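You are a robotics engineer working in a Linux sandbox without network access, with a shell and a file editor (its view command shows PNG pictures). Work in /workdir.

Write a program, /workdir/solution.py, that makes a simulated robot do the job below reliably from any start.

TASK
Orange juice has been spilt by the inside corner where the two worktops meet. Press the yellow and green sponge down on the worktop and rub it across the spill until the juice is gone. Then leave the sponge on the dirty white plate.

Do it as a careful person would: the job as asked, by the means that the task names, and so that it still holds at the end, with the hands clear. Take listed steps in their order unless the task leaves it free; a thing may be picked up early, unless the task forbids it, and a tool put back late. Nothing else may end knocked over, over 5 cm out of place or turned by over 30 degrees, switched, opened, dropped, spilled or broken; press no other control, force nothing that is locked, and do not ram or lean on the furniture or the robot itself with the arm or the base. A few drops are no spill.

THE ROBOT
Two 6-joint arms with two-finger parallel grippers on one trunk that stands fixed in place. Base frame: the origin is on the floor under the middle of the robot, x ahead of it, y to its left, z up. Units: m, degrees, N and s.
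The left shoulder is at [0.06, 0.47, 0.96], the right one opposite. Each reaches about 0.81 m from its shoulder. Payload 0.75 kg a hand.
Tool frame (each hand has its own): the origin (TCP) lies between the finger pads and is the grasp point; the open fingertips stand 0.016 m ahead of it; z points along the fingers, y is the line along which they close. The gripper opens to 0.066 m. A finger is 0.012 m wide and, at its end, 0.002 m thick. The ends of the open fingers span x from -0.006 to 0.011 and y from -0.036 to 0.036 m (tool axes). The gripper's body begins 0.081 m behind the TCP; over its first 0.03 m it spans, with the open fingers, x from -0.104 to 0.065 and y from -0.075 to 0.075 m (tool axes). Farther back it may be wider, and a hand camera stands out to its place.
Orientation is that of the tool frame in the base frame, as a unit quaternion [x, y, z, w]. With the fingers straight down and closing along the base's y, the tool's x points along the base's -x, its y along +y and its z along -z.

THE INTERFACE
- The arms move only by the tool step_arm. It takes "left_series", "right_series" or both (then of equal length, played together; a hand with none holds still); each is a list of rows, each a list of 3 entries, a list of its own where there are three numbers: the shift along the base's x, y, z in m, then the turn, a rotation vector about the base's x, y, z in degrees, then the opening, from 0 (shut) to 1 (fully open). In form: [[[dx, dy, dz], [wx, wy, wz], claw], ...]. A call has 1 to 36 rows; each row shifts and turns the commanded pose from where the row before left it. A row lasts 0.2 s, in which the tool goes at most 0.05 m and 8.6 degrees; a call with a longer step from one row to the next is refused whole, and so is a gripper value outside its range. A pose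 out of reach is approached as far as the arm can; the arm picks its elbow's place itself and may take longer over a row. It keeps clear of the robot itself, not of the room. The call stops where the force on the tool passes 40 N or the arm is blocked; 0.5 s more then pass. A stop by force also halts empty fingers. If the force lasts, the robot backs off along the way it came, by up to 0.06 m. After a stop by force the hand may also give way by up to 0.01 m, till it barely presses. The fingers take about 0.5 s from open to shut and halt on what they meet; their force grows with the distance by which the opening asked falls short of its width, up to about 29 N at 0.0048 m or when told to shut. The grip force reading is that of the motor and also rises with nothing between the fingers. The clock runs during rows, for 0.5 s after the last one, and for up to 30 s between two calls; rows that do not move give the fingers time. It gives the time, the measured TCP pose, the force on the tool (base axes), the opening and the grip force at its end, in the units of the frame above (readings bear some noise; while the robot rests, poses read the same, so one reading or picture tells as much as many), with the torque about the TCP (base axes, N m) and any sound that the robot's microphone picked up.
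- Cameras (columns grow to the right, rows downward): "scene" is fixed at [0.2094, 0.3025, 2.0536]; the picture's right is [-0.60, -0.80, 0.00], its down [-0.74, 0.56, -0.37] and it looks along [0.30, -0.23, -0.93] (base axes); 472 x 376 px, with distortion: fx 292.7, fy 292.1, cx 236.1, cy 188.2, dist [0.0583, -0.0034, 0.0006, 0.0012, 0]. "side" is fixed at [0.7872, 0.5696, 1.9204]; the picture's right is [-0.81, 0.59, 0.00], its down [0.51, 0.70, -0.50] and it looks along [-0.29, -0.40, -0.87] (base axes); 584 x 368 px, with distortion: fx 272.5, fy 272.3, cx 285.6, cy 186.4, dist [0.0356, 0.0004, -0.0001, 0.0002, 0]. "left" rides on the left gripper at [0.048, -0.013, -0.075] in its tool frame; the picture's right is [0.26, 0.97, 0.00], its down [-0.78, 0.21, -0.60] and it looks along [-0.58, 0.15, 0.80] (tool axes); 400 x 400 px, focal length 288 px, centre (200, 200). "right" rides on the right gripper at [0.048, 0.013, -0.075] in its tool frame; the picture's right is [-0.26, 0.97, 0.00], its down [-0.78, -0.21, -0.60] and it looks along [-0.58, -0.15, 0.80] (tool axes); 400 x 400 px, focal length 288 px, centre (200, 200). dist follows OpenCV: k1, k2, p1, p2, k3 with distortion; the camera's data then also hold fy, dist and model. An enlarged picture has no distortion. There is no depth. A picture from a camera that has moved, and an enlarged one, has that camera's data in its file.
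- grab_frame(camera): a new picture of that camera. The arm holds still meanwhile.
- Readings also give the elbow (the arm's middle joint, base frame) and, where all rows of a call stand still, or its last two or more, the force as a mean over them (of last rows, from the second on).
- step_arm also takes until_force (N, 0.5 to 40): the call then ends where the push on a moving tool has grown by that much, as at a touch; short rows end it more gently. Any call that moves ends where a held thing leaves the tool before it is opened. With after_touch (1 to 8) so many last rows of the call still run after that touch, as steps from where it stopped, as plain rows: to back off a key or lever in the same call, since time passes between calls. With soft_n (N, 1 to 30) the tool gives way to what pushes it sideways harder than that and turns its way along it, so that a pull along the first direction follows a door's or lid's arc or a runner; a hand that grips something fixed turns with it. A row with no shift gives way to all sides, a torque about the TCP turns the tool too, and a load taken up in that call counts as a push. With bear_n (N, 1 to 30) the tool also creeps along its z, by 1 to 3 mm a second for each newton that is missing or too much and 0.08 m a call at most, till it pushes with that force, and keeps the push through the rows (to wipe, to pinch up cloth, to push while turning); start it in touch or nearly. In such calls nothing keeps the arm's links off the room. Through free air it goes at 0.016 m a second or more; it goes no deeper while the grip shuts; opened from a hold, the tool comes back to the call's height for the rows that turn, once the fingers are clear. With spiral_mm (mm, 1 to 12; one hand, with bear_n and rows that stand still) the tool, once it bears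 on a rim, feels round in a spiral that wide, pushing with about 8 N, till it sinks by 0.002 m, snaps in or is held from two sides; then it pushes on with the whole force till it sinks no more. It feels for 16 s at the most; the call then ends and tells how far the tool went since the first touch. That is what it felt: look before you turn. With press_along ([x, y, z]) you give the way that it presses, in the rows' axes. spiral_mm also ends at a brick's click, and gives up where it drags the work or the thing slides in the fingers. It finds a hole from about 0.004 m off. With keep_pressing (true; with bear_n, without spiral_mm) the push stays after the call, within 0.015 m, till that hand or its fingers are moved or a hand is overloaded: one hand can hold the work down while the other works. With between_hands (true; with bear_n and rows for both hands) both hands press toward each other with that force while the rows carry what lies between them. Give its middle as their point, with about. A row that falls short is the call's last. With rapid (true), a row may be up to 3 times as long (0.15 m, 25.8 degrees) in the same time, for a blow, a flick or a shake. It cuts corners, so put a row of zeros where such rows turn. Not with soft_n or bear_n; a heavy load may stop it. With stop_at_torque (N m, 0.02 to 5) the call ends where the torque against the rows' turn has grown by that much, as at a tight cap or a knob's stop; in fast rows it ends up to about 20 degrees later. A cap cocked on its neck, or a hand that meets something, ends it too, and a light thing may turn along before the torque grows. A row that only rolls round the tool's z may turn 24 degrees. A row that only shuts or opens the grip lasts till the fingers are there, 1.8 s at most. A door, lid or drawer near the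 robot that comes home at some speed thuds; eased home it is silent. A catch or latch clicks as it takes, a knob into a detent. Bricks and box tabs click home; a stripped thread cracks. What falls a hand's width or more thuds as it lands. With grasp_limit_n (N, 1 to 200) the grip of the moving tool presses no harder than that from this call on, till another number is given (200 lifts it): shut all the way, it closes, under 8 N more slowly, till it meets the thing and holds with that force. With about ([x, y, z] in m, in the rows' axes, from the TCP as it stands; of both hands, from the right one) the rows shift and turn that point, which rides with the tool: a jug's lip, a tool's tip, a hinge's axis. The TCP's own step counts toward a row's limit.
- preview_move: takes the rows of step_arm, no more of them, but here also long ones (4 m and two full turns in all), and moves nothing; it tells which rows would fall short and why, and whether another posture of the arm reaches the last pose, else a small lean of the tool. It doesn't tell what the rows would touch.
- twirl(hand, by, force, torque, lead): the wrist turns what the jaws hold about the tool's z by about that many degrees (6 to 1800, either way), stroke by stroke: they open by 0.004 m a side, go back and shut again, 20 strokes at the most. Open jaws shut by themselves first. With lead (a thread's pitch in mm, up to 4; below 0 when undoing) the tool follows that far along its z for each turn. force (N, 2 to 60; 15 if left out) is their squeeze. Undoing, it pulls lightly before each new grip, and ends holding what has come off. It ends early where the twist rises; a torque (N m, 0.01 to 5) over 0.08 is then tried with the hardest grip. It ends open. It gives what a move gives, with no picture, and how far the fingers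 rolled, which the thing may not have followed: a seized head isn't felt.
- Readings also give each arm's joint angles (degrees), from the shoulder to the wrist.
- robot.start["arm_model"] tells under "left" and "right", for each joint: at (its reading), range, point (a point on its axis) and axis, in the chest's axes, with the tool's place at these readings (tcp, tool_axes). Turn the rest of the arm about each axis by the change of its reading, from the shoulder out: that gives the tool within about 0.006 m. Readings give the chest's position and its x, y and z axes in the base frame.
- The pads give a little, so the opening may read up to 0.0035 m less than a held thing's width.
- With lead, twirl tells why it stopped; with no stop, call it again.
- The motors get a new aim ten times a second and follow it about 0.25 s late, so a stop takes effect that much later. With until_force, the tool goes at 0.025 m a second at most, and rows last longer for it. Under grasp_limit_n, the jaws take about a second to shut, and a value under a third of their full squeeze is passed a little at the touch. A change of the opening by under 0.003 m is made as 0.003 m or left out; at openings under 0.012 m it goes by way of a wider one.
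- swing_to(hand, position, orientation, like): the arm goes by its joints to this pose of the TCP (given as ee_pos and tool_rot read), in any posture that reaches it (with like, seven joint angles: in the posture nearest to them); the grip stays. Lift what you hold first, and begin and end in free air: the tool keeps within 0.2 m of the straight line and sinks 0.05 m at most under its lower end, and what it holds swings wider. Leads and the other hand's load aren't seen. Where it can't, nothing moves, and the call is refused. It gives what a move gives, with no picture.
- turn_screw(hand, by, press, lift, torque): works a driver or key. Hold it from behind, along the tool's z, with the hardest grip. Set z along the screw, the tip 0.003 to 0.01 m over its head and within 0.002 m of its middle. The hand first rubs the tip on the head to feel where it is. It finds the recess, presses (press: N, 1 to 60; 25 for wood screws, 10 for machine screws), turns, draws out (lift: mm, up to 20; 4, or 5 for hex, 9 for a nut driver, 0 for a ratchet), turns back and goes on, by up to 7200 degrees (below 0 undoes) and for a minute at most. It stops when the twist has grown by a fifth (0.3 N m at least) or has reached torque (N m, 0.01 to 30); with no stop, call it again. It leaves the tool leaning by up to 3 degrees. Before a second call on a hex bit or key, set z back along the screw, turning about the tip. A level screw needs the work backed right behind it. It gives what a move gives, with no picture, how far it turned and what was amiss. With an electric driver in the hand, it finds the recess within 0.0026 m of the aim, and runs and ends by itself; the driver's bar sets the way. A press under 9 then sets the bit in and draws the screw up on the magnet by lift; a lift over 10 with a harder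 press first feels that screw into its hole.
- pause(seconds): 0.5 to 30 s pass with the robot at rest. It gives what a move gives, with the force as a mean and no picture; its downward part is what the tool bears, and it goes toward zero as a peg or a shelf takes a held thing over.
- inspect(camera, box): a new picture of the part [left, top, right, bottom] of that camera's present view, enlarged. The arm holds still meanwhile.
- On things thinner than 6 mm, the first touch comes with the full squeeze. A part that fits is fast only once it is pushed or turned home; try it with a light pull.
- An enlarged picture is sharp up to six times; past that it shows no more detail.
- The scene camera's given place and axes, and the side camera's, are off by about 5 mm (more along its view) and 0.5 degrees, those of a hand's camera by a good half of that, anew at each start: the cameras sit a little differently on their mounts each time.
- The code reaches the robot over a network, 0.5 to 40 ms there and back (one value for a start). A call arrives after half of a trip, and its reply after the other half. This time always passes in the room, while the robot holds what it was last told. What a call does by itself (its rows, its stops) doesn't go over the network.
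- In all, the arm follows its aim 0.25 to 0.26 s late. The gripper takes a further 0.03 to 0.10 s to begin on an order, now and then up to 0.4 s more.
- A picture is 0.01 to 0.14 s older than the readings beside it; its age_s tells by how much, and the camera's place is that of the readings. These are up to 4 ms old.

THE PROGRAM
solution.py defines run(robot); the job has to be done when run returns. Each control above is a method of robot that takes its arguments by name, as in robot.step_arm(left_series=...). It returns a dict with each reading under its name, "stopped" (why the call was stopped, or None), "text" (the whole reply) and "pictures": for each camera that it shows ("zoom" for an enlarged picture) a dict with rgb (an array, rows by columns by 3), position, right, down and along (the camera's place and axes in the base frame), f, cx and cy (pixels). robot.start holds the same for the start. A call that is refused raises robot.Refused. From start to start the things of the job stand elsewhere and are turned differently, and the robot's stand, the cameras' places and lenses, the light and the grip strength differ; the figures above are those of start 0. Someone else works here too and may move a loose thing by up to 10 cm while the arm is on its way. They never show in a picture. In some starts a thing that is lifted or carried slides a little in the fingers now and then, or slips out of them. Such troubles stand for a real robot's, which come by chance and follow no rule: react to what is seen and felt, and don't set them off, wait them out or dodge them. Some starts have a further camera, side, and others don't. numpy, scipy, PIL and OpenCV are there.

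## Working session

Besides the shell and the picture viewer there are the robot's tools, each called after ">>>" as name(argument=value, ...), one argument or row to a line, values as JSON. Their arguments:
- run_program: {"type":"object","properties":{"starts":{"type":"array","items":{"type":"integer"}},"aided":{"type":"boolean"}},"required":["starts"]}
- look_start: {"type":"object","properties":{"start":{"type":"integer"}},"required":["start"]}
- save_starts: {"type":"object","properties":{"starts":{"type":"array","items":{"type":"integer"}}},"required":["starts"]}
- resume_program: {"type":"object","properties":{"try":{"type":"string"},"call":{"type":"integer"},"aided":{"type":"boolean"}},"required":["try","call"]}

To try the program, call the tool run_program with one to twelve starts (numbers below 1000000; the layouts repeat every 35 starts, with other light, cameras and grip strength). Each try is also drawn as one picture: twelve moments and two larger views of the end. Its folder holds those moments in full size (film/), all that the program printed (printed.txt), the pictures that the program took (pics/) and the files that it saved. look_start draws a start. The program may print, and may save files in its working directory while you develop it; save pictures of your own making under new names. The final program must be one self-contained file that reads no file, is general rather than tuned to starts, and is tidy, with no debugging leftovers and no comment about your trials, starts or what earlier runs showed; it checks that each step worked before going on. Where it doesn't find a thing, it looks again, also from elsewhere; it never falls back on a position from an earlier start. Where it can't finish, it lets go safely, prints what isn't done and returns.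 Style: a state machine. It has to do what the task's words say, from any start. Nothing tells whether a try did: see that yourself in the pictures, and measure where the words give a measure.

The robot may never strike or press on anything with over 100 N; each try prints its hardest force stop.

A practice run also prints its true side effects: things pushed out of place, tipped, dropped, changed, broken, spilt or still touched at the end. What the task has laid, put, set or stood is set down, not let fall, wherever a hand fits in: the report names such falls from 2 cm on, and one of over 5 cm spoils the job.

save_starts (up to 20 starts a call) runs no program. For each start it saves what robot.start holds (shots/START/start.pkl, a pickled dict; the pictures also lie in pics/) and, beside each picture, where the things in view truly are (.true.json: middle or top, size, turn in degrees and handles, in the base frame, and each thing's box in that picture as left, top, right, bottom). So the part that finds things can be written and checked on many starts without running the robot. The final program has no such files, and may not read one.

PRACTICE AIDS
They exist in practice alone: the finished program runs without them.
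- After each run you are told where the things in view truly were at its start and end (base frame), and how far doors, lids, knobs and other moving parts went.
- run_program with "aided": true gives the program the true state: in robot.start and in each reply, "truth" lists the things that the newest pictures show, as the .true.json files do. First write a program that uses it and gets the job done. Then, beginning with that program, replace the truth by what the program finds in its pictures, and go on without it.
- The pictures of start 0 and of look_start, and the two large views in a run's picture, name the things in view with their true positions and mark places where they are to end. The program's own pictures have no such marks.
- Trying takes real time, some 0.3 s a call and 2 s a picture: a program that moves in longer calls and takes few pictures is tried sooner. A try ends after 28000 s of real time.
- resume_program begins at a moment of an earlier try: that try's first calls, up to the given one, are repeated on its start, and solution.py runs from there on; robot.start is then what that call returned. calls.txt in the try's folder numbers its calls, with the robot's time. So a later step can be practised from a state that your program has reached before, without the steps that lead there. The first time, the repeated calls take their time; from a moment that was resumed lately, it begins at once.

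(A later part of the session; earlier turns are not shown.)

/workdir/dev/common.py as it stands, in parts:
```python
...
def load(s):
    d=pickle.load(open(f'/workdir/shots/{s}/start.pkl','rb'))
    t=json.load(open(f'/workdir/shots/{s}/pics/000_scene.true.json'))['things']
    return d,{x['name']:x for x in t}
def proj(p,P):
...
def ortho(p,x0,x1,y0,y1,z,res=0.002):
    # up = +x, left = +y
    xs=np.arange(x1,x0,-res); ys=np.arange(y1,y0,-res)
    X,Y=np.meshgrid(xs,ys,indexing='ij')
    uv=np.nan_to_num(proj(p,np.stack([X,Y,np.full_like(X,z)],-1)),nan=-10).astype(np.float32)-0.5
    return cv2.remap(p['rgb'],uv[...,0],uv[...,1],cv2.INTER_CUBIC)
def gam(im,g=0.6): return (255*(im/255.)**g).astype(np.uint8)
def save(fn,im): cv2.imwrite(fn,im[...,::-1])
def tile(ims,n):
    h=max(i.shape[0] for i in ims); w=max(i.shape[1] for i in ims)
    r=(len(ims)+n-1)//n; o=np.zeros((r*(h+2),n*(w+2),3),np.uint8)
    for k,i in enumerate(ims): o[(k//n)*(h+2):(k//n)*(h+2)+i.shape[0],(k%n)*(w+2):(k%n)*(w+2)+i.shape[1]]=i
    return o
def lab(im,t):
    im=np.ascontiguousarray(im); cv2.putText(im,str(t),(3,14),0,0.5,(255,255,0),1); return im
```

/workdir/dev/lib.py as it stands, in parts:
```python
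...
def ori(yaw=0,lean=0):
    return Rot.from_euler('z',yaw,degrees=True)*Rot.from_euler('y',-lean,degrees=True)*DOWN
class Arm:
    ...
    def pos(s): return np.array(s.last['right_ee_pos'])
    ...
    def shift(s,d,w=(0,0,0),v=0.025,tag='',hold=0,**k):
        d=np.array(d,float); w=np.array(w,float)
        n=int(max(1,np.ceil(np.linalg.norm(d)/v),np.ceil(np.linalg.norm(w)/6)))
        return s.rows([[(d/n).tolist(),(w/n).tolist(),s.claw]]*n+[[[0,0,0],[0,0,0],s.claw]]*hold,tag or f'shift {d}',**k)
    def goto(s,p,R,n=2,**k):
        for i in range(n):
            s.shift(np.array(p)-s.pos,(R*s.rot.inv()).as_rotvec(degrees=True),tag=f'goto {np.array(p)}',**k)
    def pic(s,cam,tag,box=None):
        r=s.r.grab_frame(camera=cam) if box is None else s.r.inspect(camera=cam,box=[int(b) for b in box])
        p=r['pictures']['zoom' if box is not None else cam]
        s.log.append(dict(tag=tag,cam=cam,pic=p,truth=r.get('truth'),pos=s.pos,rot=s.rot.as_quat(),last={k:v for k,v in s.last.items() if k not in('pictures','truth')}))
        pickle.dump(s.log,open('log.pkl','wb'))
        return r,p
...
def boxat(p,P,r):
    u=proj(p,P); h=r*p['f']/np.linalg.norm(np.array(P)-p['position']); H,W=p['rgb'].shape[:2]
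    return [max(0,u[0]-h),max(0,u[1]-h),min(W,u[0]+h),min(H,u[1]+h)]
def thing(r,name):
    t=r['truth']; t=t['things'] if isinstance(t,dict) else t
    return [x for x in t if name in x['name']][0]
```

View /workdir/dev/a.png

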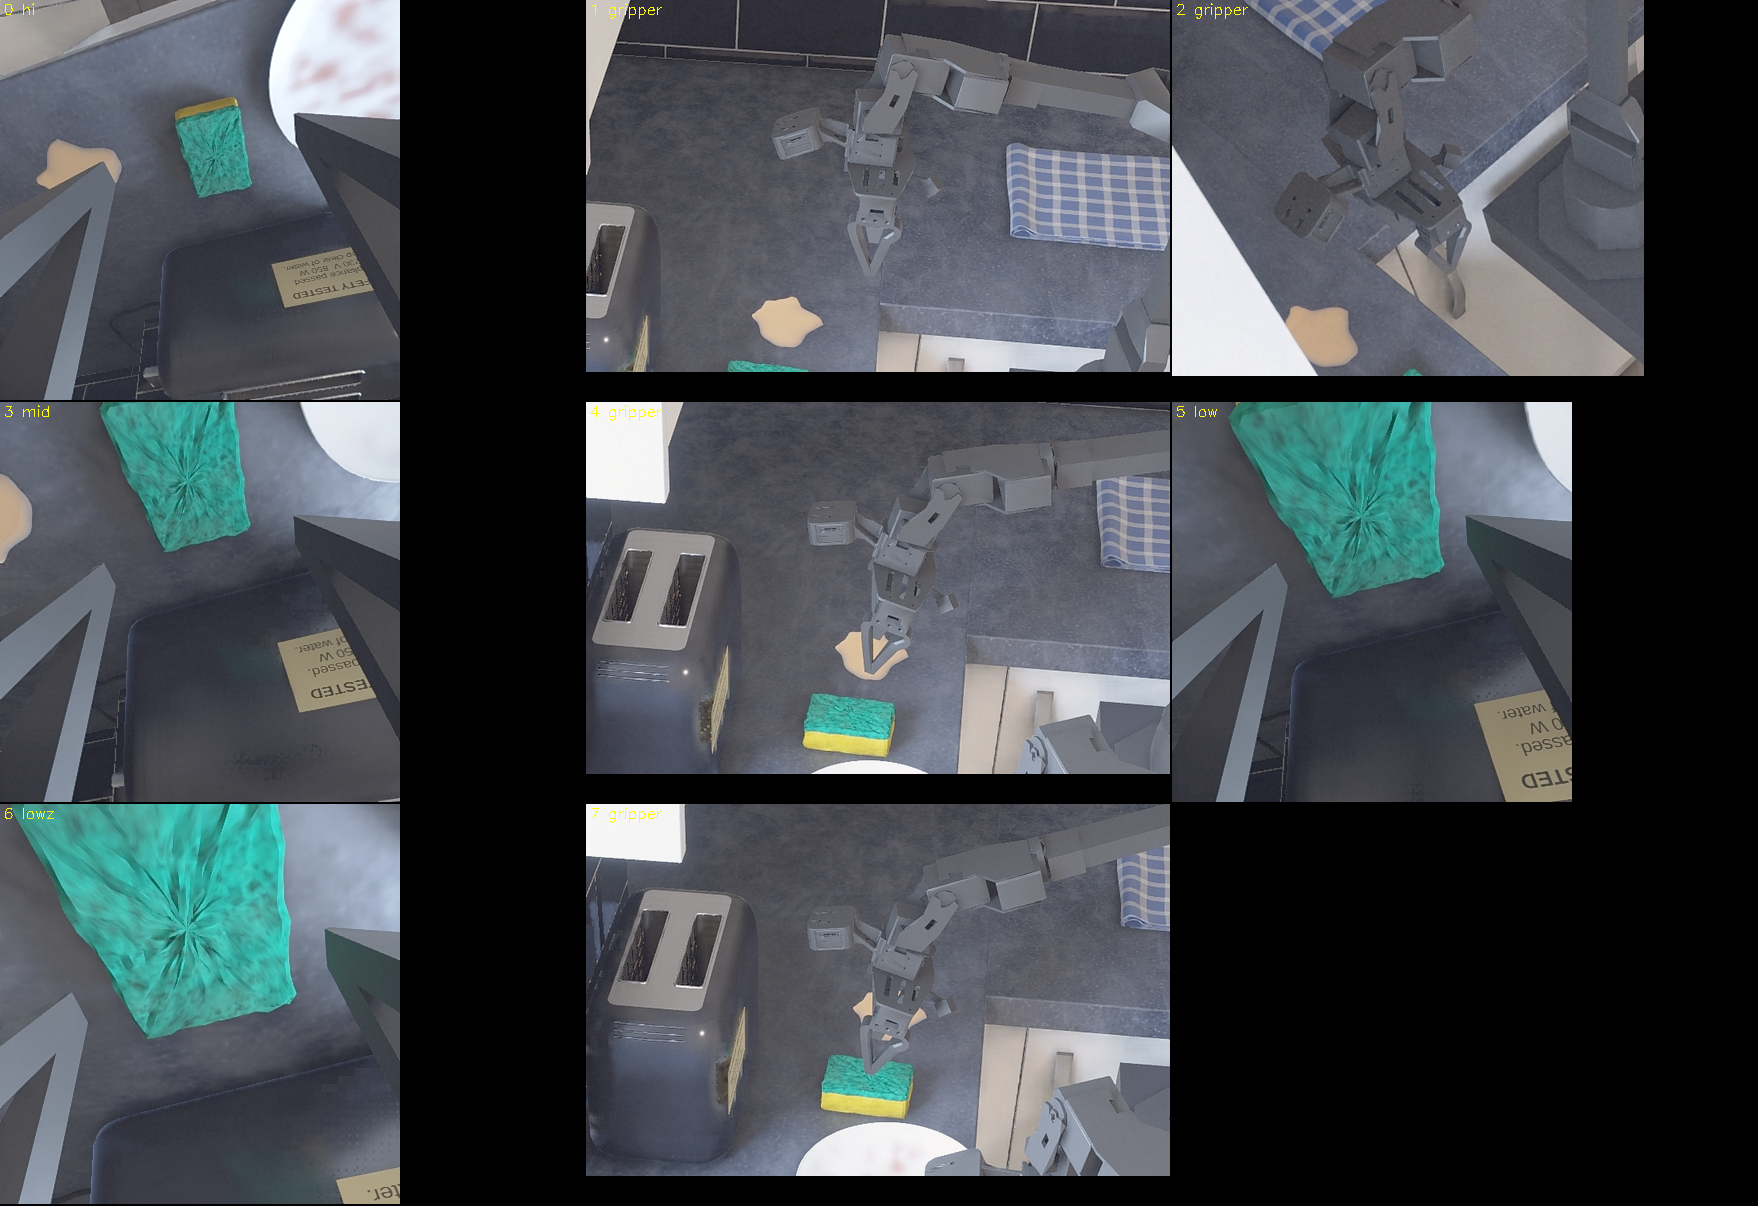

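```bash
cd /workdir/dev; cat > c1.py <<'E'
from common import *
import matplotlib
E
python3 c1.py; cat > c1.py <<'E'
from common import *
def hsv(v):
    return cv2.cvtColor(np.float32(v).reshape(1,1,3)/255,cv2.COLOR_RGB2HSV)[0,0]
rows={}
for s in range(35):
    d,t=load(s); c=np.array(t['scouring sponge']['centre']); pl=np.array(t['side plate']['centre'])
    for cam in ('scene','side','right'):
        p=d['pictures'][cam]
        im=cv2.GaussianBlur(p['rgb'],(0,0),0.7)
        def reg(c,r,z):
            o=ortho(dict(p,rgb=im),c[0]-r,c[0]+r,c[1]-r,c[1]+r,z,0.002).reshape(-1,3); return o[o.sum(1)>0]
        def top(o,key,q):
            if len(o)<50: return None
            k=key(o.astype(float)); return np.median(o[k>=np.percentile(k,q)],0)
        out={'green':top(reg(c,0.03,0.93),lambda o:o[:,1]-o[:,0],60),
         'yellow':top(reg(c,0.06,0.91),lambda o:np.minimum(o[:,1],o[:,0])-o[:,2],98),
         'juice':top(reg(c+[-0.005,-0.155,0],0.03,0.9),lambda o:o[:,0]-o[:,2],60),
         'plate':top(reg(pl,0.08,0.91),lambda o:o[:,2],70),
         'top':top(reg(c+[0.06,-0.08,0],0.015,0.9),lambda o:o[:,2],10)}
        for k,v in out.items():
            if v is not None: rows.setdefault((cam,k),[]).append(np.r_[v,hsv(v),s])
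np.set_printoptions(precision=2,suppress=True,linewidth=150)
for k,v in sorted(rows.items()):
    v=np.array(v); print(k,len(v)); print(np.percentile(v[:,:6],[0,10,50,90,100],axis=0))
E
python3 c1.py | grep -v '^$' | awk '{printf "%s ", $0} /]]/{print ""}' | tr -s ' '
```

```text
('right', 'green') 35 [[ 13. 32. 37. 168.62 0.09 0.15] [ 16.4 42.4 49. 169.79 0.19 0.19] [ 30. 56. 58. 208.42 0.33 0.24] [ 48.2 77.4 68.8 216.92 0.78 0.31] [ 61. 100. 87. 228. 0.81 0.39]] 
('right', 'juice') 8 [[ 27. 27. 30. 214.29 0.08 0.12] [ 29.8 29.8 33.5 215.49 0.09 0.13] [ 35. 34.25 38. 230. 0.11 0.15] [ 44.1 47.4 52.7 250.5 0.2 0.21] [ 49. 53. 59. 255. 0.26 0.23]] 
('right', 'plate') 35 [[141. 151. 160. 198.75 0.03 0.63] [146. 156.4 173. 206.84 0.08 0.68] [169. 180. 193. 211.76 0.13 0.76] [190.8 204. 218.6 222.23 0.17 0.86] [231. 234. 249. 240. 0.19 0.98]] 
('right', 'top') 32 [[ 15. 17. 21. 170.18 0.07 0.08] [ 19.1 21.1 26. 180.46 0.14 0.1 ] [ 25.5 32. 35.5 225.83 0.2 0.14] [ 51. 58.9 64.8 250.8 0.37 0.27] [ 64. 70. 79. 280. 0.79 0.31]] 
('right', 'yellow') 35 [[ 25. 25. 18. 0. 0.04 0.1 ] [ 40.2 35.2 25.4 46.86 0.24 0.17] [117. 103. 31. 50.77 0.74 0.46] [138.2 124.8 41.6 56.05 0.77 0.54] [176. 151. 48. 300. 0.78 0.69]] 
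('scene', 'green') 35 [[ 10. 43. 35. 157.78 0.52 0.17] [ 13. 46. 41. 166.32 0.65 0.18] [ 15. 51. 45. 170.29 0.73 0.2 ] [ 18.6 62. 55.2 174.19 0.76 0.24] [ 26. 72. 65. 177.21 0.8 0.28]] 
('scene', 'juice') 35 [[ 61. 47. 33. 23.18 0.37 0.24] [ 67.8 50.4 35.8 26.1 0.42 0.27] [ 77. 58. 41. 27.57 0.46 0.3 ] [ 88. 66.8 49.8 30. 0.5 0.35] [100. 76. 55. 32.73 0.57 0.39]] 
('scene', 'plate') 35 [[ 95. 99.5 109. 204. 0.03 0.43] [112. 118.4 126.4 210. 0.08 0.5 ] [124. 131. 141. 217.14 0.13 0.55] [150. 155.6 173.2 223.85 0.19 0.68] [172. 180. 199. 354.55 0.25 0.78]] 
('scene', 'top') 35 [[ 16. 17. 20. 218. 0.14 0.08] [ 17. 18. 23. 221.14 0.17 0.09] [ 21. 22. 27. 232.5 0.21 0.11] [ 23.6 24. 30.6 246. 0.29 0.12] [115. 126. 145. 330. 0.37 0.57]] 
('scene', 'yellow') 35 [[ 21. 21. 25. 46.05 0.11 0.1 ] [ 54. 56. 34.4 54.34 0.25 0.22] [ 71. 71. 42. 60. 0.41 0.28] [ 88.6 86. 50.6 76.58 0.52 0.35] [105. 101. 60. 240. 0.53 0.41]] 
('side', 'green') 35 [[ 12. 45. 38. 163.5 0.67 0.18] [ 13. 47. 43. 166.91 0.69 0.18] [ 15. 58. 51. 170.67 0.75 0.23] [ 19. 80. 67.6 173.1 0.78 0.31] [ 21. 86. 76. 175.71 0.8 0.34]] 
('side', 'juice') 35 [[ 67. 50. 36. 24. 0.25 0.26] [ 69.4 53. 40.4 24.83 0.35 0.27] [ 86. 66. 50. 27.1 0.41 0.34] [114.4 84.8 62.8 29.19 0.48 0.45] [129. 100. 75. 32.73 0.54 0.51]] 
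('side', 'plate') 35 [[108. 115. 122. 15. 0.01 0.48] [115.4 120.8 132. 212.49 0.06 0.52] [138.5 147. 156. 216.92 0.14 0.61] [184.2 189. 202. 224.14 0.19 0.79] [225. 219. 230. 300. 0.26 0.9 ]] 
('side', 'top') 35 [[ 16. 16. 21. 216.92 0.13 0.08] [ 17.4 18. 23. 223.71 0.15 0.09] [ 21. 21. 26. 240. 0.21 0.1 ] [ 25.6 26. 31.6 255. 0.28 0.12] [ 29. 27. 35. 285. 0.37 0.14]] 
('side', 'yellow') 35 [[ 21. 21. 21. 30. 0.15 0.1 ] [ 38.4 37.2 23. 42.96 0.31 0.15] [ 78. 69. 27. 50. 0.65 0.31] [ 97.4 87.6 34.2 60. 0.68 0.38] [105. 105. 37. 240. 0.76 0.41]] Traceback (most recent call last):
  File "/workdir/dev/c1.py", line 2, in <module>
    import matplotlib
ModuleNotFoundError: No module named 'matplotlib'
```

```bash
cd /workdir/dev; cat > fit.py <<'E'
from common import *
from scipy.spatial.transform import Rotation as Rot
from scipy.optimize import least_squares
np.set_printoptions(precision=4,suppress=True,linewidth=170)
def hsv(rgb,s=0.8):
    h=cv2.cvtColor(cv2.GaussianBlur(rgb.astype(np.float32)/255,(0,0),s),cv2.COLOR_RGB2HSV); return h[...,0],h[...,1],h[...,2]
def biggest(m):
    n,l,st,_=cv2.connectedComponentsWithStats(m.astype(np.uint8))
    return l==1+np.argmax(st[1:,4]) if n>1 else m
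FING=np.zeros((400,400),np.uint8)
cv2.fillPoly(FING,[np.array([[0,218],[106,146],[131,178],[80,400],[0,400]]),np.array([[279,98],[400,110],[400,345],[279,140]])],1)
def contour(m):
    c=max(cv2.findContours(m.astype(np.uint8),cv2.RETR_EXTERNAL,cv2.CHAIN_APPROX_NONE)[0],key=len)[:,0]
    ok=(c.min(1)>2)&(c.max(1)<397)&(FING[c[:,1],c[:,0]]==0)
    return c[ok]+0.5
def sponge_masks(p):
    H,S,V=hsv(p['rgb'])
    g=biggest((H>120)&(H<190)&(S>0.45)&(V>0.08))
    y=(H>38)&(H<=120)&(S>0.45)&(V>0.12)
    n,l=cv2.connectedComponents((g|y).astype(np.uint8)); a=l==np.bincount(l[g]).argmax()
    return g,a
def box(c,yaw,L,W,z0,z1):
    q=np.array([[sx*L/2,sy*W/2,z] for z in (z0,z1) for sx in (-1,1) for sy in (-1,1)])
    return Rot.from_euler('z',yaw,degrees=True).apply(q)+[c[0],c[1],0]
def hull_dist(uv,pts):
    h=uv[cv2.convexHull(uv.astype(np.float32),returnPoints=False)[:,0]]
    e=np.roll(h,-1,0)-h; n=np.stack([e[:,1],-e[:,0]],1); n/=np.linalg.norm(n,axis=1,keepdims=True)+1e-9
    return (pts@n.T-(h*n).sum(1)).max(1)
def moved(p,w,t,about):
    R=Rot.from_rotvec(w,degrees=True)
    return dict(p,position=about+R.apply(np.array(p['position'])-about)+t,right=R.apply(p['right']),down=R.apply(p['down']),along=R.apply(p['along']))
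if __name__=='__main__':
  import sys
  L=pickle.load(open(sys.argv[1]+'/log.pkl','rb')); ims=[]
  for e in L:
    p=e['pic']
    if e['cam']!='right' or p['f']>300: continue
    sp=[x for x in e['truth'] if 'sponge' in x['name']]
    if not sp: continue
    c=sp[0]['centre']; k=np.array(sp[0]['corners']); yaw=np.degrees(np.arctan2(*(k[1]-k[0])[1::-1]))
    g,a=sponge_masks(p)
    if g.sum()<500: continue
    cg,ca=contour(g),contour(a)
    def model(x):
        q=moved(p,x[:3],x[3:6]/1000,e['pos'])
        return proj(q,box(c,yaw,0.092,0.060,0.902,0.931)),proj(q,box(c,yaw,0.092,0.060,0.922,0.931))
    def res(x):
        A,G=model(x); return np.r_[hull_dist(A,ca)+0.5,hull_dist(G,cg)+.5,x[:3]/3,x[3:]/10]
    r=least_squares(res,np.zeros(6),loss='soft_l1'); print(e['tag'],e['pos'],'rot',r.x[:3].round(1),'mm',r.x[3:].round(1),'rms',np.sqrt(np.mean(r.fun**2)).round(2))
    im=cv2.resize(gam(p['rgb']),None,fx=1.5,fy=1.5)
    for uv,col in zip(model(r.x),((255,0,0),(255,0,255))): cv2.polylines(im,[cv2.convexHull((uv*1.5-.5).round().astype(np.int32))],True,col)
    cv2.polylines(im,[cv2.convexHull((model(np.zeros(6))[0]*1.5).astype(np.int32))],True,(255,255,255))
    ims.append(im)
  save('/workdir/dev/a.png',tile(ims,3))
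E
python3 fit.py ../runs/003_start2
```

```text
hi [ 0.3698 -0.4096  1.1206] rot [ 0.7 -5.6 -0.8] mm [ -7.7   4.5 -22. ] rms 2.7
mid [ 0.4496 -0.4096  1.0278] rot [ 1.9 -0.7 -1.8] mm [ 7.   0.5 -6.5] rms 1.06
low [ 0.4656 -0.4104  0.9732] rot [ 2.5 -3.1 -1.8] mm [-0.5 -0.7 -1.9] rms 1.61
```

View /workdir/dev/a.png

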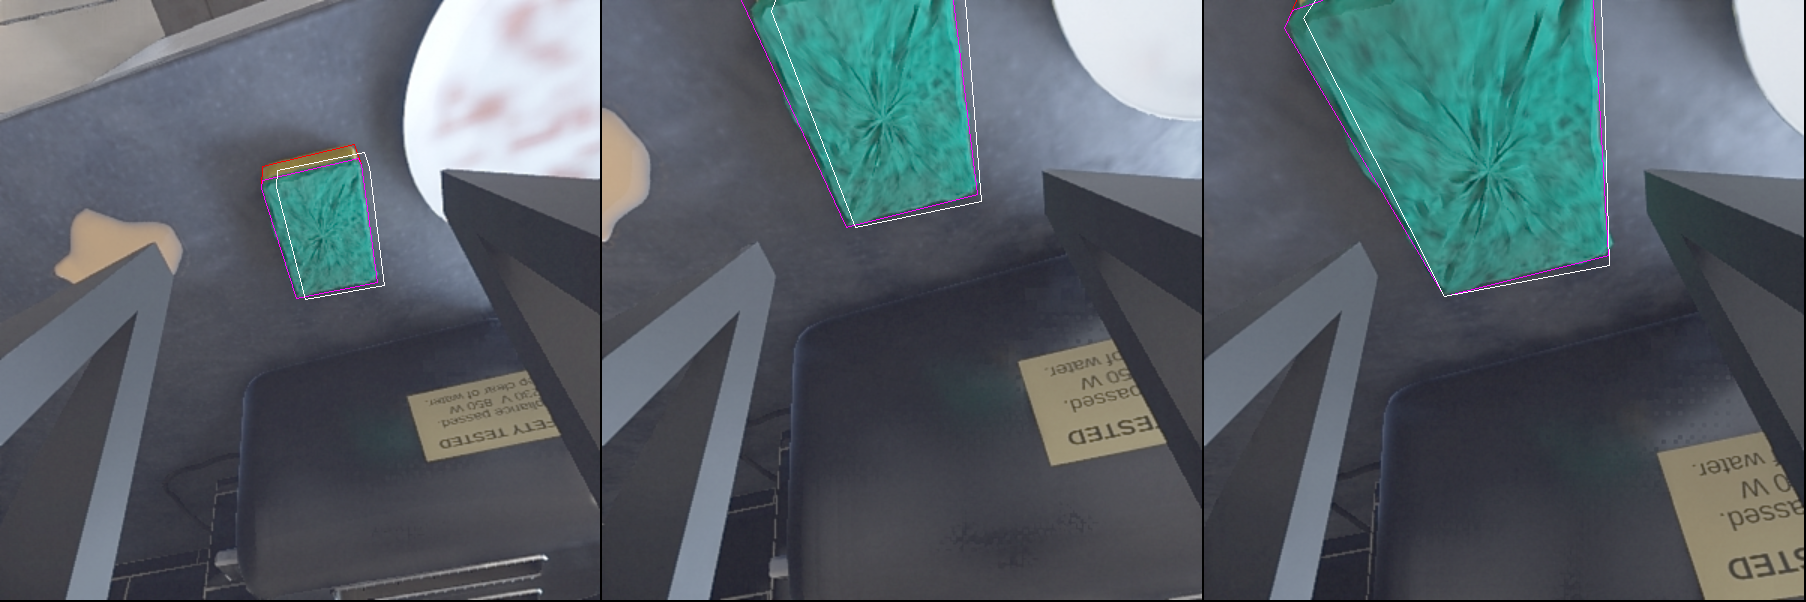

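```bash
cd /workdir; cat > dev/e2.py <<'E'
def run(robot):
    a=Arm(robot); st=robot.start
    c=np.array(thing(st,'sponge')['centre']); pl=np.array(thing(st,'plate')['centre'])
    sp=c+[-0.005,-0.155,-0.016]
    side=st['pictures']['side']
    R=ori(0,12)
    a.goto([pl[0]-0.06,pl[1],1.03],ori(0,0),n=1); a.pic('right','plate')
    a.goto([c[0]-0.10,c[1],1.06],ori(0,0),n=1); a.pic('right','hi')
    a.goto([c[0]-0.06,c[1],1.00],R,n=2); a.pic('right','mid')
    a.goto([c[0]-0.03,c[1],0.975],R,n=2); a.pic('right','low')
    a.goto([c[0]-0.005,c[1],0.96],R,n=2); a.pic('right','lowest')
    a.shift([0.005,0,0.927-a.pos[2]],v=0.01); a.pic('right','down')
    a.pic('side','down',boxat(side,c+[0,0,0.02],0.08))
    for cl in (0.85,0.7,0.5,0):
        a.claw=cl; a.shift([0,0,0],hold=2,tag=f'claw {cl}')
    a.pic('right','shut'); a.pic('side','shut',boxat(side,c+[0,0,0.02],0.08))
    a.shift([0,0,0.04]); r,_=a.pic('right','lift'); print(thing(r,'sponge'))
    a.goto([sp[0],sp[1]+0.06,0.96],R,n=2); r,_=a.pic('right','over'); print(thing(r,'sponge'))
    r=a.shift([0,0,-0.05],v=0.004,until_force=6); print(r['text'])
    r,_=a.pic('side','touch',boxat(side,sp+[0,0,0.02],0.1)); print(thing(r,'sponge'))
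    r=a.shift([0,0,0],hold=4,bear_n=6,press_along=[0,0,-1]); print(r['text'])
    r,_=a.pic('side','press',boxat(side,sp+[0,0,0.02],0.1)); print(thing(r,'sponge'))
    r=a.shift([0,-0.15,0],v=0.012,bear_n=6,press_along=[0,0,-1]); print(r['text'])
    r,_=a.pic('side','wipe1',boxat(side,sp+[0,0,0.02],0.1)); print(thing(r,'sponge'))
    r=a.shift([0,0.18,0],v=0.012,bear_n=6,press_along=[0,0,-1])
    r,_=a.pic('side','wipe2',boxat(side,sp+[0,0,0.02],0.1)); print(thing(r,'sponge'))
    a.pic('right','wipe2')
    a.shift([0,0,0.05])
    a.goto([sp[0]-0.1,sp[1]+0.03,1.05],ori(0,0),n=1); a.pic('right','check')
    r,_=a.pic('side','check',boxat(side,sp+[0,0,0.02],0.1)); print(thing(r,'sponge'))
E
cat dev/lib.py dev/e2.py > solution.py
```

```text
(no output)
```

>>> run_program(
  starts=[2],
  aided=true,
)

```text
start 2: the program ran to its end; ended at 32 s after 40 calls; force stops 0; side effects: sponge is still touched; picture: runs/004_start2/film.png
truly, at the start (base frame, m): scouring sponge middle [0.47, -0.41, 0.916]; side plate middle [0.43, -0.246, 0.91], turned 91.0 degrees; dish rack middle [0.654, 0.131, 0.943], turned -90.0 degrees; toaster middle [0.682, -0.395, 0.993], turned -90.0 degrees
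truly, at the end (base frame, m): scouring sponge middle [0.365, -0.519, 1.025]; side plate middle [0.43, -0.246, 0.91], turned 91.0 degrees; toaster middle [0.682, -0.395, 0.993], turned -90.0 degrees; dish rack middle [0.654, 0.131, 0.943], turned -90.0 degrees; toaster cord middle [0.771, -0.634, 0.91]
truly, parts that move: right pan cupboard door turns from 0 (shut) to 88 (open) degrees: 0 at the start, 0 to 0 on the way, 0 at the end; browning dial turns from 0 (shut) to 240 (open) degrees: 60 at the start, 60 to 60 on the way, 60 at the end
 0.36, -0.02]
right_finger_gap: 0.0084
right_gripper_force: 16.9
right_joint angles: [-5.6, 4.5, 0.0, 109.5, 1.3, 51.6, -6.2]
right_elbow: [0.1419, -0.4781, 1.2542]
right joints allow a turn about the tool's z of: [180.0, -170.0]
chest position: [-0.0002, -0.0, 0.9599]
chest axes: [[1.0, 0.0, 0.0001], [0.0, 1.0, -0.0001], [-0.0001, 0.0001, 1.0]]
{'name': 'scouring sponge', 'centre': [0.462, -0.504, 0.919], 'corners': [[0.501, -0.536, 0.909], [0.501, -0.469, 0.914], [0.422, -0.469, 0.912], [0.419, -0.536, 0.908]], 'top_z': 0.938}
shift [ 0.   -0.15  0.  ] t 26.1 p [ 0.4695 -0.6431  0.9315] rv [  0.2 -15.6   0. ] F [-9.3, 13.2, 10.6] T [0.12, -0.17, -0.02] gap 0.0086 gf 17.7 stop None
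time: 26.1
left_ee_pos: [0.284, 0.0586, 1.076]
left_tool_rot: [0.001, 1.0, 0.004, -0.003]
left_force: [1.2, -1.6, 0.4]
left_ft_torque: [0.12, 0.05, 0.04]
left_finger_gap: 0.0659
left_gripper_force: 0.0
left_joint angles: [61.4, 24.4, 0.0, 52.7, 0.1, 103.6, 61.3]
left_elbow: [0.1451, 0.314, 1.2089]
right_ee_pos: [0.4695, -0.6431, 0.9315]
right_tool_rot: [0.0, 0.991, 0.002, 0.136]
right_force: [-9.3, 13.2, 10.6]
right_ft_torque: [0.12, -0.17, -0.02]
right_finger_gap: 0.0086
right_gripper_force: 17.7
right_joint angles: [-26.1, 11.9, 0.0, 101.2, 8.8, 53.4, -30.4]
right_elbow: [0.1679, -0.523, 1.2411]
right joints allow a turn about the tool's z of: [200.0, -140.0]
chest position: [-0.0003, 0.0003, 0.9599]
chest axes: [[1.0, 0.0, 0.0002], [0.0, 1.0, -0.0005], [-0.0002, 0.0005, 1.0]]
{'name': 'scouring sponge', 'centre': [0.467, -0.634, 0.919], 'corners': [[0.511, -0.615, 0.919], [0.424, -0.609, 0.918], [0.417, -0.655, 0.923], [0.511, -0.663, 0.923]], 'top_z': 0.949}
shift [0.   0.18 0.  ] t 29.6 p [ 0.4685 -0.4859  0.9363] rv [ -1.3 -14.9  -0.1] F [9.2, -7.2, 10.8] T [-0.27, -0.32, 0.0] gap 0.0073 gf 13.3 stop None
{'name': 'scouring sponge', 'centre': [0.465, -0.503, 0.922], 'corners': [[0.515, -0.515, 0.912], [0.515, -0.487, 0.909], [0.414, -0.503, 0.919], [0.424, -0.534, 0.905]], 'top_z': 0.957}
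shift [0.   0.   0.05] t 30.5 p [ 0.4623 -0.4777  0.9642] rv [ -0.5 -11.8   0. ] F [0.9, -1.3, -9.0] T [-0.12, -0.26, 0.05] gap 0.0076 gf 14.2 stop None
goto [ 0.365 -0.535  1.05 ] t 32.4 p [ 0.3709 -0.5315  1.0556] rv [ 0.6 -0.5 -0.3] F [-0.1, 1.1, -8.4] T [0.0, -0.33, -0.01] gap 0.0067 gf 11.2 stop None
{'name': 'scouring sponge', 'centre': [0.365, -0.519, 1.025], 'corners': [[0.413, -0.49, 1.027], [0.322, -0.485, 1.023], [0.318, -0.55, 1.025], [0.407, -0.556, 1.028]], 'top_z': 1.051}
```

```bash
cd /workdir/runs/004_start2; grep -v -E '^(left|right|chest|time)' printed.txt | cut -c1-220; cat > /workdir/dev/vl.py <<'E'
import sys; sys.path.insert(0,'/workdir/dev')
from common import *
L=pickle.load(open(sys.argv[1]+'/log.pkl','rb'))
idx=[int(i) for i in sys.argv[3:]] or range(len(L))
def rs(im,h=300):
    s=h/max(im.shape[:2]); return cv2.resize(im,None,fx=s,fy=s,interpolation=cv2.INTER_AREA)
save('/workdir/dev/a.png',tile([lab(gam(rs(L[i]['pic']['rgb'],330)),f"{i} {L[i]['tag']}") for i in idx],int(sys.argv[2])))
E
python3 /workdir/dev/vl.py . 5 0 4 5 6 7 8 9 11 12 13 14 15 16 17
```

```text
goto [ 0.37  -0.246  1.03 ] t 1.3 p [ 0.3688 -0.2464  1.0346] rv [ 0.3 -0.6  0.1] F [0.7, 2.2, 6.2] T [-0.21, 0.24, -0.04] gap 0.0659 gf 0.0 stop None
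goto [ 0.37 -0.41  1.06] t 3.2 p [ 0.3733 -0.4085  1.05  ] rv [-0.1  1.4 -0.1] F [13.5, 4.0, 1.9] T [0.07, -0.31, 0.0] gap 0.0659 gf 0.1 stop None
goto [ 0.41 -0.41  1.  ] t 4.4 p [ 0.4078 -0.4118  1.0008] rv [  0.2 -11.6   0.1] F [13.6, 3.4, 2.8] T [0.06, 0.21, 0.01] gap 0.0659 gf 0.0 stop None
goto [ 0.41 -0.41  1.  ] t 5.1 p [ 0.41   -0.4119  1.0011] rv [ -0.1 -12.4   0.1] F [8.8, -0.1, 3.0] T [-0.02, 0.32, 0.01] gap 0.0659 gf 0.0 stop None
goto [ 0.44  -0.41   0.975] t 6.0 p [ 0.4331 -0.409   0.9785] rv [  0.  -12.6  -0.1] F [-12.3, -1.3, -2.1] T [-0.07, 0.28, 0.02] gap 0.0659 gf 0.1 stop None
goto [ 0.44  -0.41   0.975] t 6.7 p [ 0.4412 -0.4096  0.9751] rv [  0.1 -12.3  -0.1] F [-13.0, -1.3, -4.7] T [-0.03, -0.28, 0.0] gap 0.0659 gf 0.0 stop None
goto [ 0.465 -0.41   0.96 ] t 7.6 p [ 0.4639 -0.4089  0.9592] rv [ -0.1 -11.7  -0.1] F [-13.9, 0.0, -1.4] T [0.03, 0.37, -0.09] gap 0.0659 gf 0.1 stop None
goto [ 0.465 -0.41   0.96 ] t 8.3 p [ 0.467  -0.4103  0.9599] rv [ -0.1 -11.8  -0.1] F [-14.7, -0.4, -3.4] T [0.04, 0.09, -0.03] gap 0.0659 gf 0.1 stop None
shift [ 0.005   0.     -0.0329] t 9.7 p [ 0.4754 -0.4102  0.9329] rv [  0.1 -12.6   0.5] F [1.5, -0.6, 6.7] T [-0.07, 0.33, -0.01] gap 0.0659 gf 0.1 stop None
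claw 0.85 t 11.0 p [ 0.4755 -0.41    0.932 ] rv [  0.2 -12.7   0.3] F [0.4, 0.4, 7.1] T [-0.14, 0.3, 0.07] gap 0.0565 gf 1.5 stop None
claw 0.7 t 12.4 p [ 0.4752 -0.4101  0.9317] rv [  0.2 -12.6   0.3] F [-0.7, 0.1, 0.6] T [-0.03, -0.21, -0.01] gap 0.046 gf 3.5 stop stopped in row 1 (right hand): the held thing left the tool; the commanded pose is now t
claw 0.5 t 13.9 p [ 0.4753 -0.4099  0.9319] rv [  0.3 -12.6   0.3] F [-0.6, 0.3, 0.0] T [0.0, -0.13, 0.04] gap 0.0338 gf 6.3 stop stopped in row 3 (right hand): the held thing left the tool; the commanded pose is now the
claw 0 t 16.0 p [ 0.4755 -0.4093  0.9327] rv [  0.6 -12.7   0.3] F [1.4, 0.6, 5.0] T [-0.11, 0.23, 0.02] gap 0.0126 gf 30.5 stop None
shift [0.   0.   0.04] t 16.9 p [ 0.4738 -0.4109  0.9587] rv [  0.  -10.9   0.2] F [0.6, -0.6, -9.3] T [-0.01, -0.25, -0.03] gap 0.0084 gf 15.9 stop None
{'name': 'scouring sponge', 'centre': [0.469, -0.406, 0.937], 'corners': [[0.507, -0.438, 0.927], [0.508, -0.372, 0.931], [0.429, -0.372, 0.928], [0.427, -0.439, 0.927]], 'top_z': 0.957}
goto [ 0.465 -0.505  0.96 ] t 18.2 p [ 0.4692 -0.5022  0.966 ] rv [  0.7 -12.4   0.2] F [16.8, -0.9, 2.1] T [-0.03, 0.37, 0.03] gap 0.0084 gf 15.7 stop None
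goto [ 0.465 -0.505  0.96 ] t 18.9 p [ 0.4651 -0.5045  0.9605] rv [  0.3 -12.4   0. ] F [17.1, -0.9, 0.5] T [0.1, 0.36, -0.03] gap 0.0084 gf 16.5 stop None
{'name': 'scouring sponge', 'centre': [0.461, -0.501, 0.938], 'corners': [[0.5, -0.534, 0.929], [0.5, -0.467, 0.933], [0.422, -0.468, 0.928], [0.42, -0.534, 0.927]], 'top_z': 0.958}
shift [ 0.    0.   -0.05] t 21.4 p [ 0.4623 -0.5054  0.9428] rv [  0.1 -13.4  -0.2] F [-7.8, 0.6, -4.1] T [-0.03, -0.31, -0.01] gap 0.0084 gf 16.2 stop stopped in row 10 (right hand): the force on the tool changed by as 
stopped in row 10 (right hand): the force on the tool changed by as much as was asked; the commanded pose now lies on the row's line, as far along as the tool got
{'name': 'scouring sponge', 'centre': [0.459, -0.503, 0.92], 'corners': [[0.498, -0.535, 0.913], [0.498, -0.469, 0.917], [0.42, -0.469, 0.91], [0.417, -0.535, 0.909]], 'top_z': 0.941}
shift [0. 0. 0.] t 22.9 p [ 0.4654 -0.5064  0.9394] rv [ -0.3 -14.6  -0.2] F [1.5, -1.4, 10.4] T [0.11, 0.36, -0.02] gap 0.0084 gf 16.9 stop None
{'name': 'scouring sponge', 'centre': [0.462, -0.504, 0.919], 'corners': [[0.501, -0.536, 0.909], [0.501, -0.469, 0.914], [0.422, -0.469, 0.912], [0.419, -0.536, 0.908]], 'top_z': 0.938}
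shift [ 0.   -0.15  0.  ] t 26.1 p [ 0.4695 -0.6431  0.9315] rv [  0.2 -15.6   0. ] F [-9.3, 13.2, 10.6] T [0.12, -0.17, -0.02] gap 0.0086 gf 17.7 stop None
{'name': 'scouring sponge', 'centre': [0.467, -0.634, 0.919], 'corners': [[0.511, -0.615, 0.919], [0.424, -0.609, 0.918], [0.417, -0.655, 0.923], [0.511, -0.663, 0.923]], 'top_z': 0.949}
shift [0.   0.18 0.  ] t 29.6 p [ 0.4685 -0.4859  0.9363] rv [ -1.3 -14.9  -0.1] F [9.2, -7.2, 10.8] T [-0.27, -0.32, 0.0] gap 0.0073 gf 13.3 stop None
{'name': 'scouring sponge', 'centre': [0.465, -0.503, 0.922], 'corners': [[0.515, -0.515, 0.912], [0.515, -0.487, 0.909], [0.414, -0.503, 0.919], [0.424, -0.534, 0.905]], 'top_z': 0.957}
shift [0.   0.   0.05] t 30.5 p [ 0.4623 -0.4777  0.9642] rv [ -0.5 -11.8   0. ] F [0.9, -1.3, -9.0] T [-0.12, -0.26, 0.05] gap 0.0076 gf 14.2 stop None
goto [ 0.365 -0.535  1.05 ] t 32.4 p [ 0.3709 -0.5315  1.0556] rv [ 0.6 -0.5 -0.3] F [-0.1, 1.1, -8.4] T [0.0, -0.33, -0.01] gap 0.0067 gf 11.2 stop None
{'name': 'scouring sponge', 'centre': [0.365, -0.519, 1.025], 'corners': [[0.413, -0.49, 1.027], [0.322, -0.485, 1.023], [0.318, -0.55, 1.025], [0.407, -0.556, 1.028]], 'top_z': 1.051}
```

View /workdir/dev/a.png

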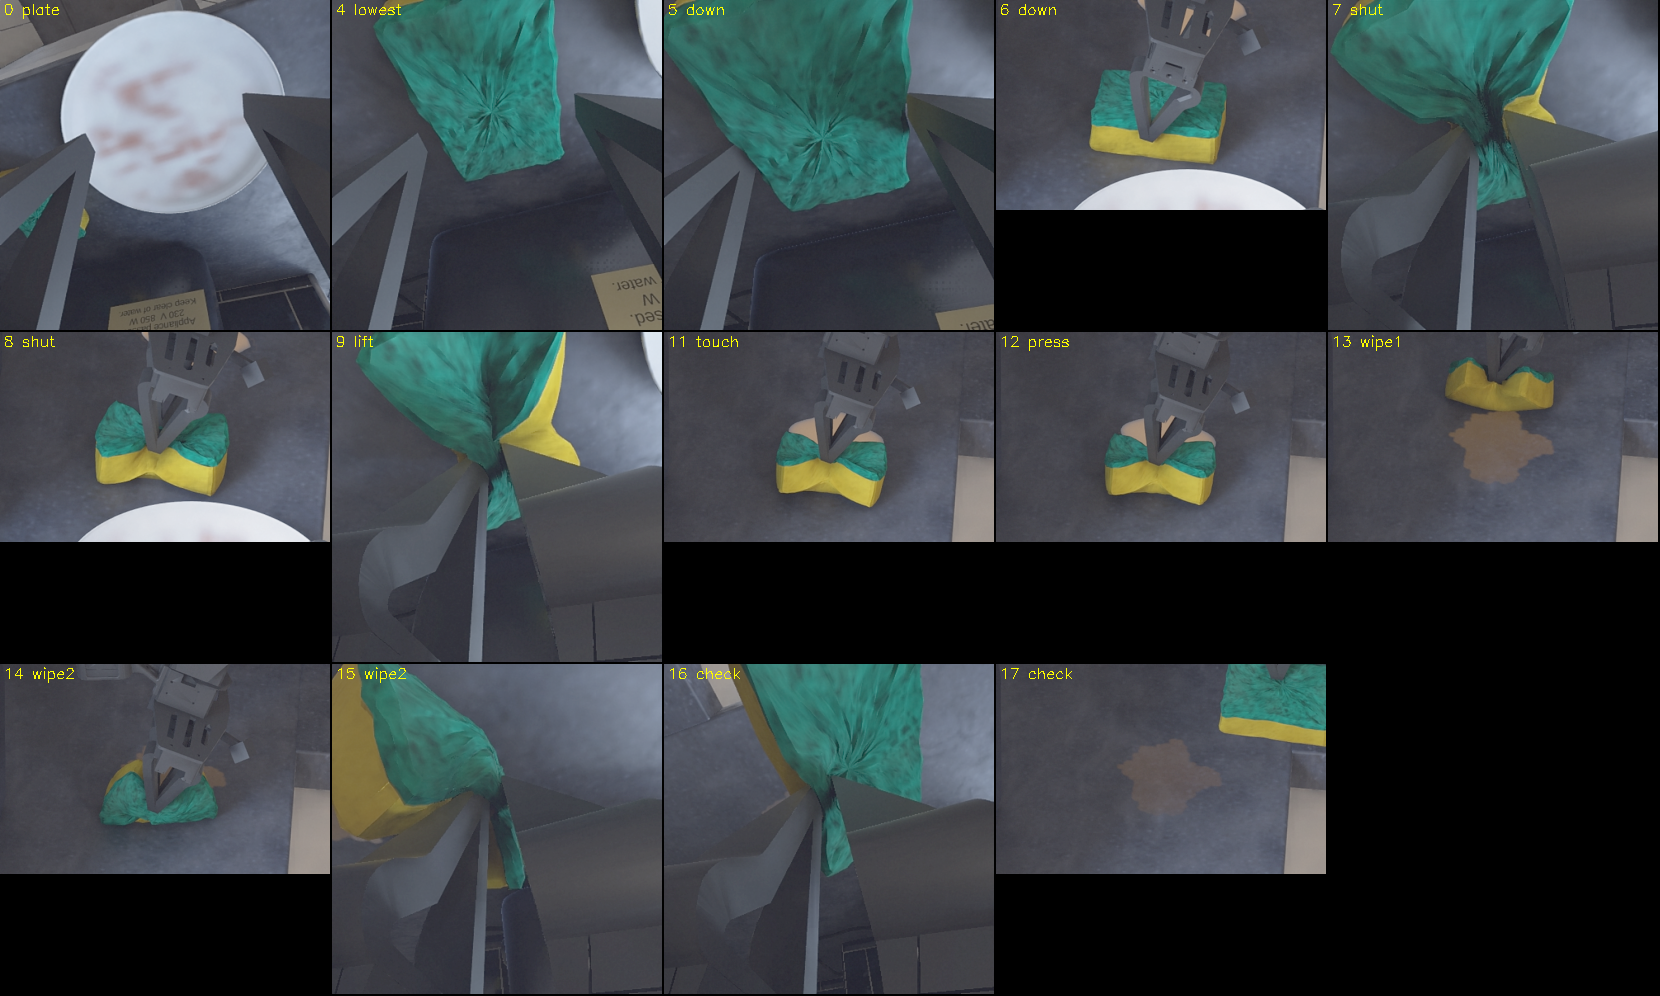

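```bash
cd /workdir; cat > dev/e3.py <<'E'
def run(robot):
    a=Arm(robot); st=robot.start
    c=np.array(thing(st,'sponge')['centre']); pl=np.array(thing(st,'plate')['centre'])
    sp=c+[-0.005,-0.155,-0.016]
    side=st['pictures']['side']
    R=ori(0,15)
    def sb(tag,r=0.1,P=sp):
        r,_=a.pic('side',tag,boxat(side,P+[0,0,0.02],r)); t=thing(r,'sponge'); print('   ',tag,t['centre'],[k[2] for k in t['corners']],t['top_z'])
    sb('before')
    a.goto([c[0]-0.06,c[1],1.00],R,n=1)
    a.goto([c[0]-0.005,c[1]+0.001,0.96],R,n=2)
    a.shift([0.0,0,0.919-a.pos[2]],v=0.01); a.shift([0,0,0.923-a.pos[2]]); a.pic('right','down')
    sb('down',0.08,c)
    a.claw=0.3; a.shift([0,0,0],hold=2,tag='shut');a.shift([0,0,0],hold=2,tag='shut')
    a.pic('right','shut'); sb('shut',0.08,c)
    a.shift([0,0,0.04]); sb('lift',0.08,c)
    R=ori(-90,15)
    a.goto([sp[0],sp[1]+0.06,0.95],R,n=2); a.pic('right','over'); sb('over')
    r=a.shift([0,0,-0.05],v=0.004,until_force=5); sb('touch')
    K=dict(bear_n=5,press_along=[0,0,-1])
    r=a.shift([0,0,0],hold=4,**K); sb('press')
    for i in range(3):
        r=a.shift([0,-0.14,0],v=0.014,**K); sb('wipe-')
        r=a.shift([0,0.14,0],v=0.014,**K); sb('wipe+')
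    a.pic('right','wipe2')
    a.shift([0,0,0.04])
    a.shift([0,0.08,0]); a.pic('right','check'); sb('check')
E
cat dev/lib.py dev/e3.py > solution.py
```

```text
(no output)
```

>>> run_program(
  starts=[2],
  aided=true,
)

```text
start 2: the program ran to its end; ended at 37 s after 39 calls; force stops 0; side effects: sponge is still touched; picture: runs/005_start2/film.png
truly, at the start (base frame, m): scouring sponge middle [0.47, -0.41, 0.916]; side plate middle [0.43, -0.246, 0.91], turned 91.0 degrees; dish rack middle [0.654, 0.131, 0.943], turned -90.0 degrees; toaster middle [0.682, -0.395, 0.993], turned -90.0 degrees
truly, at the end (base frame, m): scouring sponge middle [0.463, -0.425, 0.94]; side plate middle [0.43, -0.246, 0.91], turned 91.0 degrees; toaster middle [0.682, -0.395, 0.993], turned -90.0 degrees; dish rack middle [0.654, 0.131, 0.943], turned -90.0 degrees
truly, parts that move: right pan cupboard door turns from 0 (shut) to 88 (open) degrees: 0 at the start, 0 to 0 on the way, 0 at the end
.95 ] t 14.9 p [ 0.467  -0.5047  0.9545] rv [-11.6 -12.6 -89.9] F [2.4, 0.7, 4.2] T [-0.11, 0.25, -0.07] gap 0.0229 gf 14.3 stop None
    over [0.467, -0.504, 0.942] [0.934, 0.934, 0.953, 0.953] 0.961
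shift [ 0.    0.   -0.05] t 17.6 p [ 0.4663 -0.5049  0.9261] rv [-11.6 -12.3 -89.7] F [-8.2, 0.0, -2.7] T [0.0, -0.35, 0.09] gap 0.0231 gf 15.3 stop stopped in row 11 (right hand): the force on the tool changed by as much as was asked; the commanded pose now lies on the row's line, as far along as the tool got
    touch [0.466, -0.504, 0.917] [0.907, 0.906, 0.929, 0.904] 0.934
shift [0. 0. 0.] t 19.1 p [ 0.4673 -0.5047  0.9244] rv [-11.1 -12.6 -90.1] F [1.6, 1.3, 10.2] T [-0.05, 0.25, -0.09] gap 0.0231 gf 15.7 stop None
    press [0.467, -0.504, 0.916] [0.905, 0.905, 0.929, 0.903] 0.934
shift [ 0.   -0.14  0.  ] t 21.7 p [ 0.4683 -0.6369  0.9204] rv [-10.7 -12.6 -89.6] F [-11.3, 10.8, 9.6] T [0.07, 0.27, -0.08] gap 0.0231 gf 15.6 stop None
    wipe- [0.468, -0.636, 0.915] [0.906, 0.905, 0.928, 0.928] 0.934
shift [0.   0.14 0.  ] t 24.2 p [ 0.47   -0.5182  0.9205] rv [-11.8 -13.7 -90.5] F [9.4, -8.2, 10.3] T [0.15, -0.33, 0.08] gap 0.0231 gf 15.2 stop None
    wipe+ [0.469, -0.518, 0.916] [0.903, 0.913, 0.904, 0.905] 0.934
shift [ 0.   -0.14  0.  ] t 26.7 p [ 0.4689 -0.6335  0.9197] rv [-10.3 -12.5 -89.5] F [-13.0, 12.3, 11.9] T [0.28, 0.16, -0.01] gap 0.0233 gf 15.8 stop None
    wipe- [0.469, -0.632, 0.915] [0.906, 0.905, 0.928, 0.928] 0.934
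shift [0.   0.14 0.  ] t 29.2 p [ 0.4694 -0.5209  0.9206] rv [-12.2 -13.8 -90.5] F [8.6, -9.3, 11.4] T [-0.06, -0.35, 0.1] gap 0.0233 gf 16.6 stop None
    wipe+ [0.468, -0.521, 0.916] [0.903, 0.913, 0.904, 0.905] 0.934
shift [ 0.   -0.14  0.  ] t 31.8 p [ 0.4697 -0.6309  0.9197] rv [-10.1 -12.4 -89.6] F [-13.0, 15.6, 13.8] T [0.6, 0.28, -0.26] gap 0.0233 gf 16.1 stop None
    wipe- [0.469, -0.63, 0.915] [0.906, 0.904, 0.928, 0.928] 0.934
shift [0.   0.14 0.  ] t 34.3 p [ 0.47   -0.5223  0.9205] rv [-12.2 -14.  -90.5] F [12.5, -8.3, 9.5] T [0.29, -0.39, 0.13] gap 0.0233 gf 16.0 stop None
    wipe+ [0.469, -0.522, 0.916] [0.903, 0.913, 0.904, 0.905] 0.934
shift [0.   0.   0.04] t 35.3 p [ 0.4624 -0.5062  0.9377] rv [-13.4 -10.6 -90. ] F [-0.1, -0.6, -8.6] T [-0.02, -0.3, 0.06] gap 0.0231 gf 14.6 stop None
shift [0.   0.08 0.  ] t 36.6 p [ 0.4638 -0.4274  0.9522] rv [-11.9 -12.1 -89.9] F [-15.6, -4.1, -2.5] T [0.0, -0.28, 0.14] gap 0.0229 gf 14.5 stop None
    check [0.463, -0.425, 0.94] [0.931, 0.933, 0.928, 0.949] 0.959
```

```bash
cd /workdir/runs; d=$(ls -d 0*|tail -1); python3 /workdir/dev/vl.py $d 5; head -12 $d/printed.txt | cut -c1-200
```

```text
    before [0.47, -0.41, 0.916] [0.903, 0.903, 0.903, 0.903] 0.932
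goto [ 0.41 -0.41  1.  ] t 2.4 p [ 0.408  -0.4084  0.9966] rv [  0.2 -13.8   0.1] F [12.2, 3.8, 2.9] T [-0.14, 0.29, -0.02] gap 0.0659 gf 0.2 stop None
goto [ 0.465 -0.409  0.96 ] t 3.5 p [ 0.4595 -0.4112  0.9623] rv [  0.2 -15.6   0. ] F [-11.9, -1.9, -1.9] T [-0.04, 0.36, -0.06] gap 0.0659 gf 0.1 stop None
goto [ 0.465 -0.409  0.96 ] t 4.2 p [ 0.4675 -0.4105  0.9601] rv [  0.2 -15.6   0. ] F [-13.2, -3.1, -3.4] T [0.14, -0.21, -0.02] gap 0.0659 gf 0.1 stop None
shift [ 0.      0.     -0.0411] t 5.7 p [ 0.4712 -0.4094  0.9255] rv [  0.2 -16.1   0. ] F [2.1, 0.2, 7.0] T [0.01, 0.32, -0.03] gap 0.0659 gf 0.1 stop None
shift [ 0.      0.     -0.0025] t 6.4 p [ 0.4697 -0.4092  0.9224] rv [  0.2 -16.1   0. ] F [2.5, -1.2, 6.0] T [0.0, 0.33, -0.07] gap 0.0659 gf 0.0 stop None
    down [0.47, -0.41, 0.916] [0.903, 0.903, 0.903, 0.903] 0.932
shut t 8.4 p [ 0.4698 -0.4086  0.9215] rv [ -0.1 -16.1   0.1] F [-0.1, -0.9, 7.2] T [0.06, 0.32, 0.01] gap 0.0231 gf 15.4 stop None
shut t 9.6 p [ 0.4698 -0.4085  0.9214] rv [ -0.1 -16.1   0.1] F [-0.3, -0.9, 6.7] T [0.08, 0.32, -0.01] gap 0.0231 gf 15.4 stop None
    shut [0.47, -0.408, 0.916] [0.904, 0.905, 0.905, 0.93] 0.934
shift [0.   0.   0.04] t 10.5 p [ 0.4674 -0.4082  0.9433] rv [ -0.2 -13.8   0.2] F [0.0, 0.3, -9.1] T [-0.04, -0.22, 0.03] gap 0.0229 gf 14.9 stop None
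    lift [0.467, -0.407, 0.935] [0.947, 0.925, 0.925, 0.948] 0.953
```

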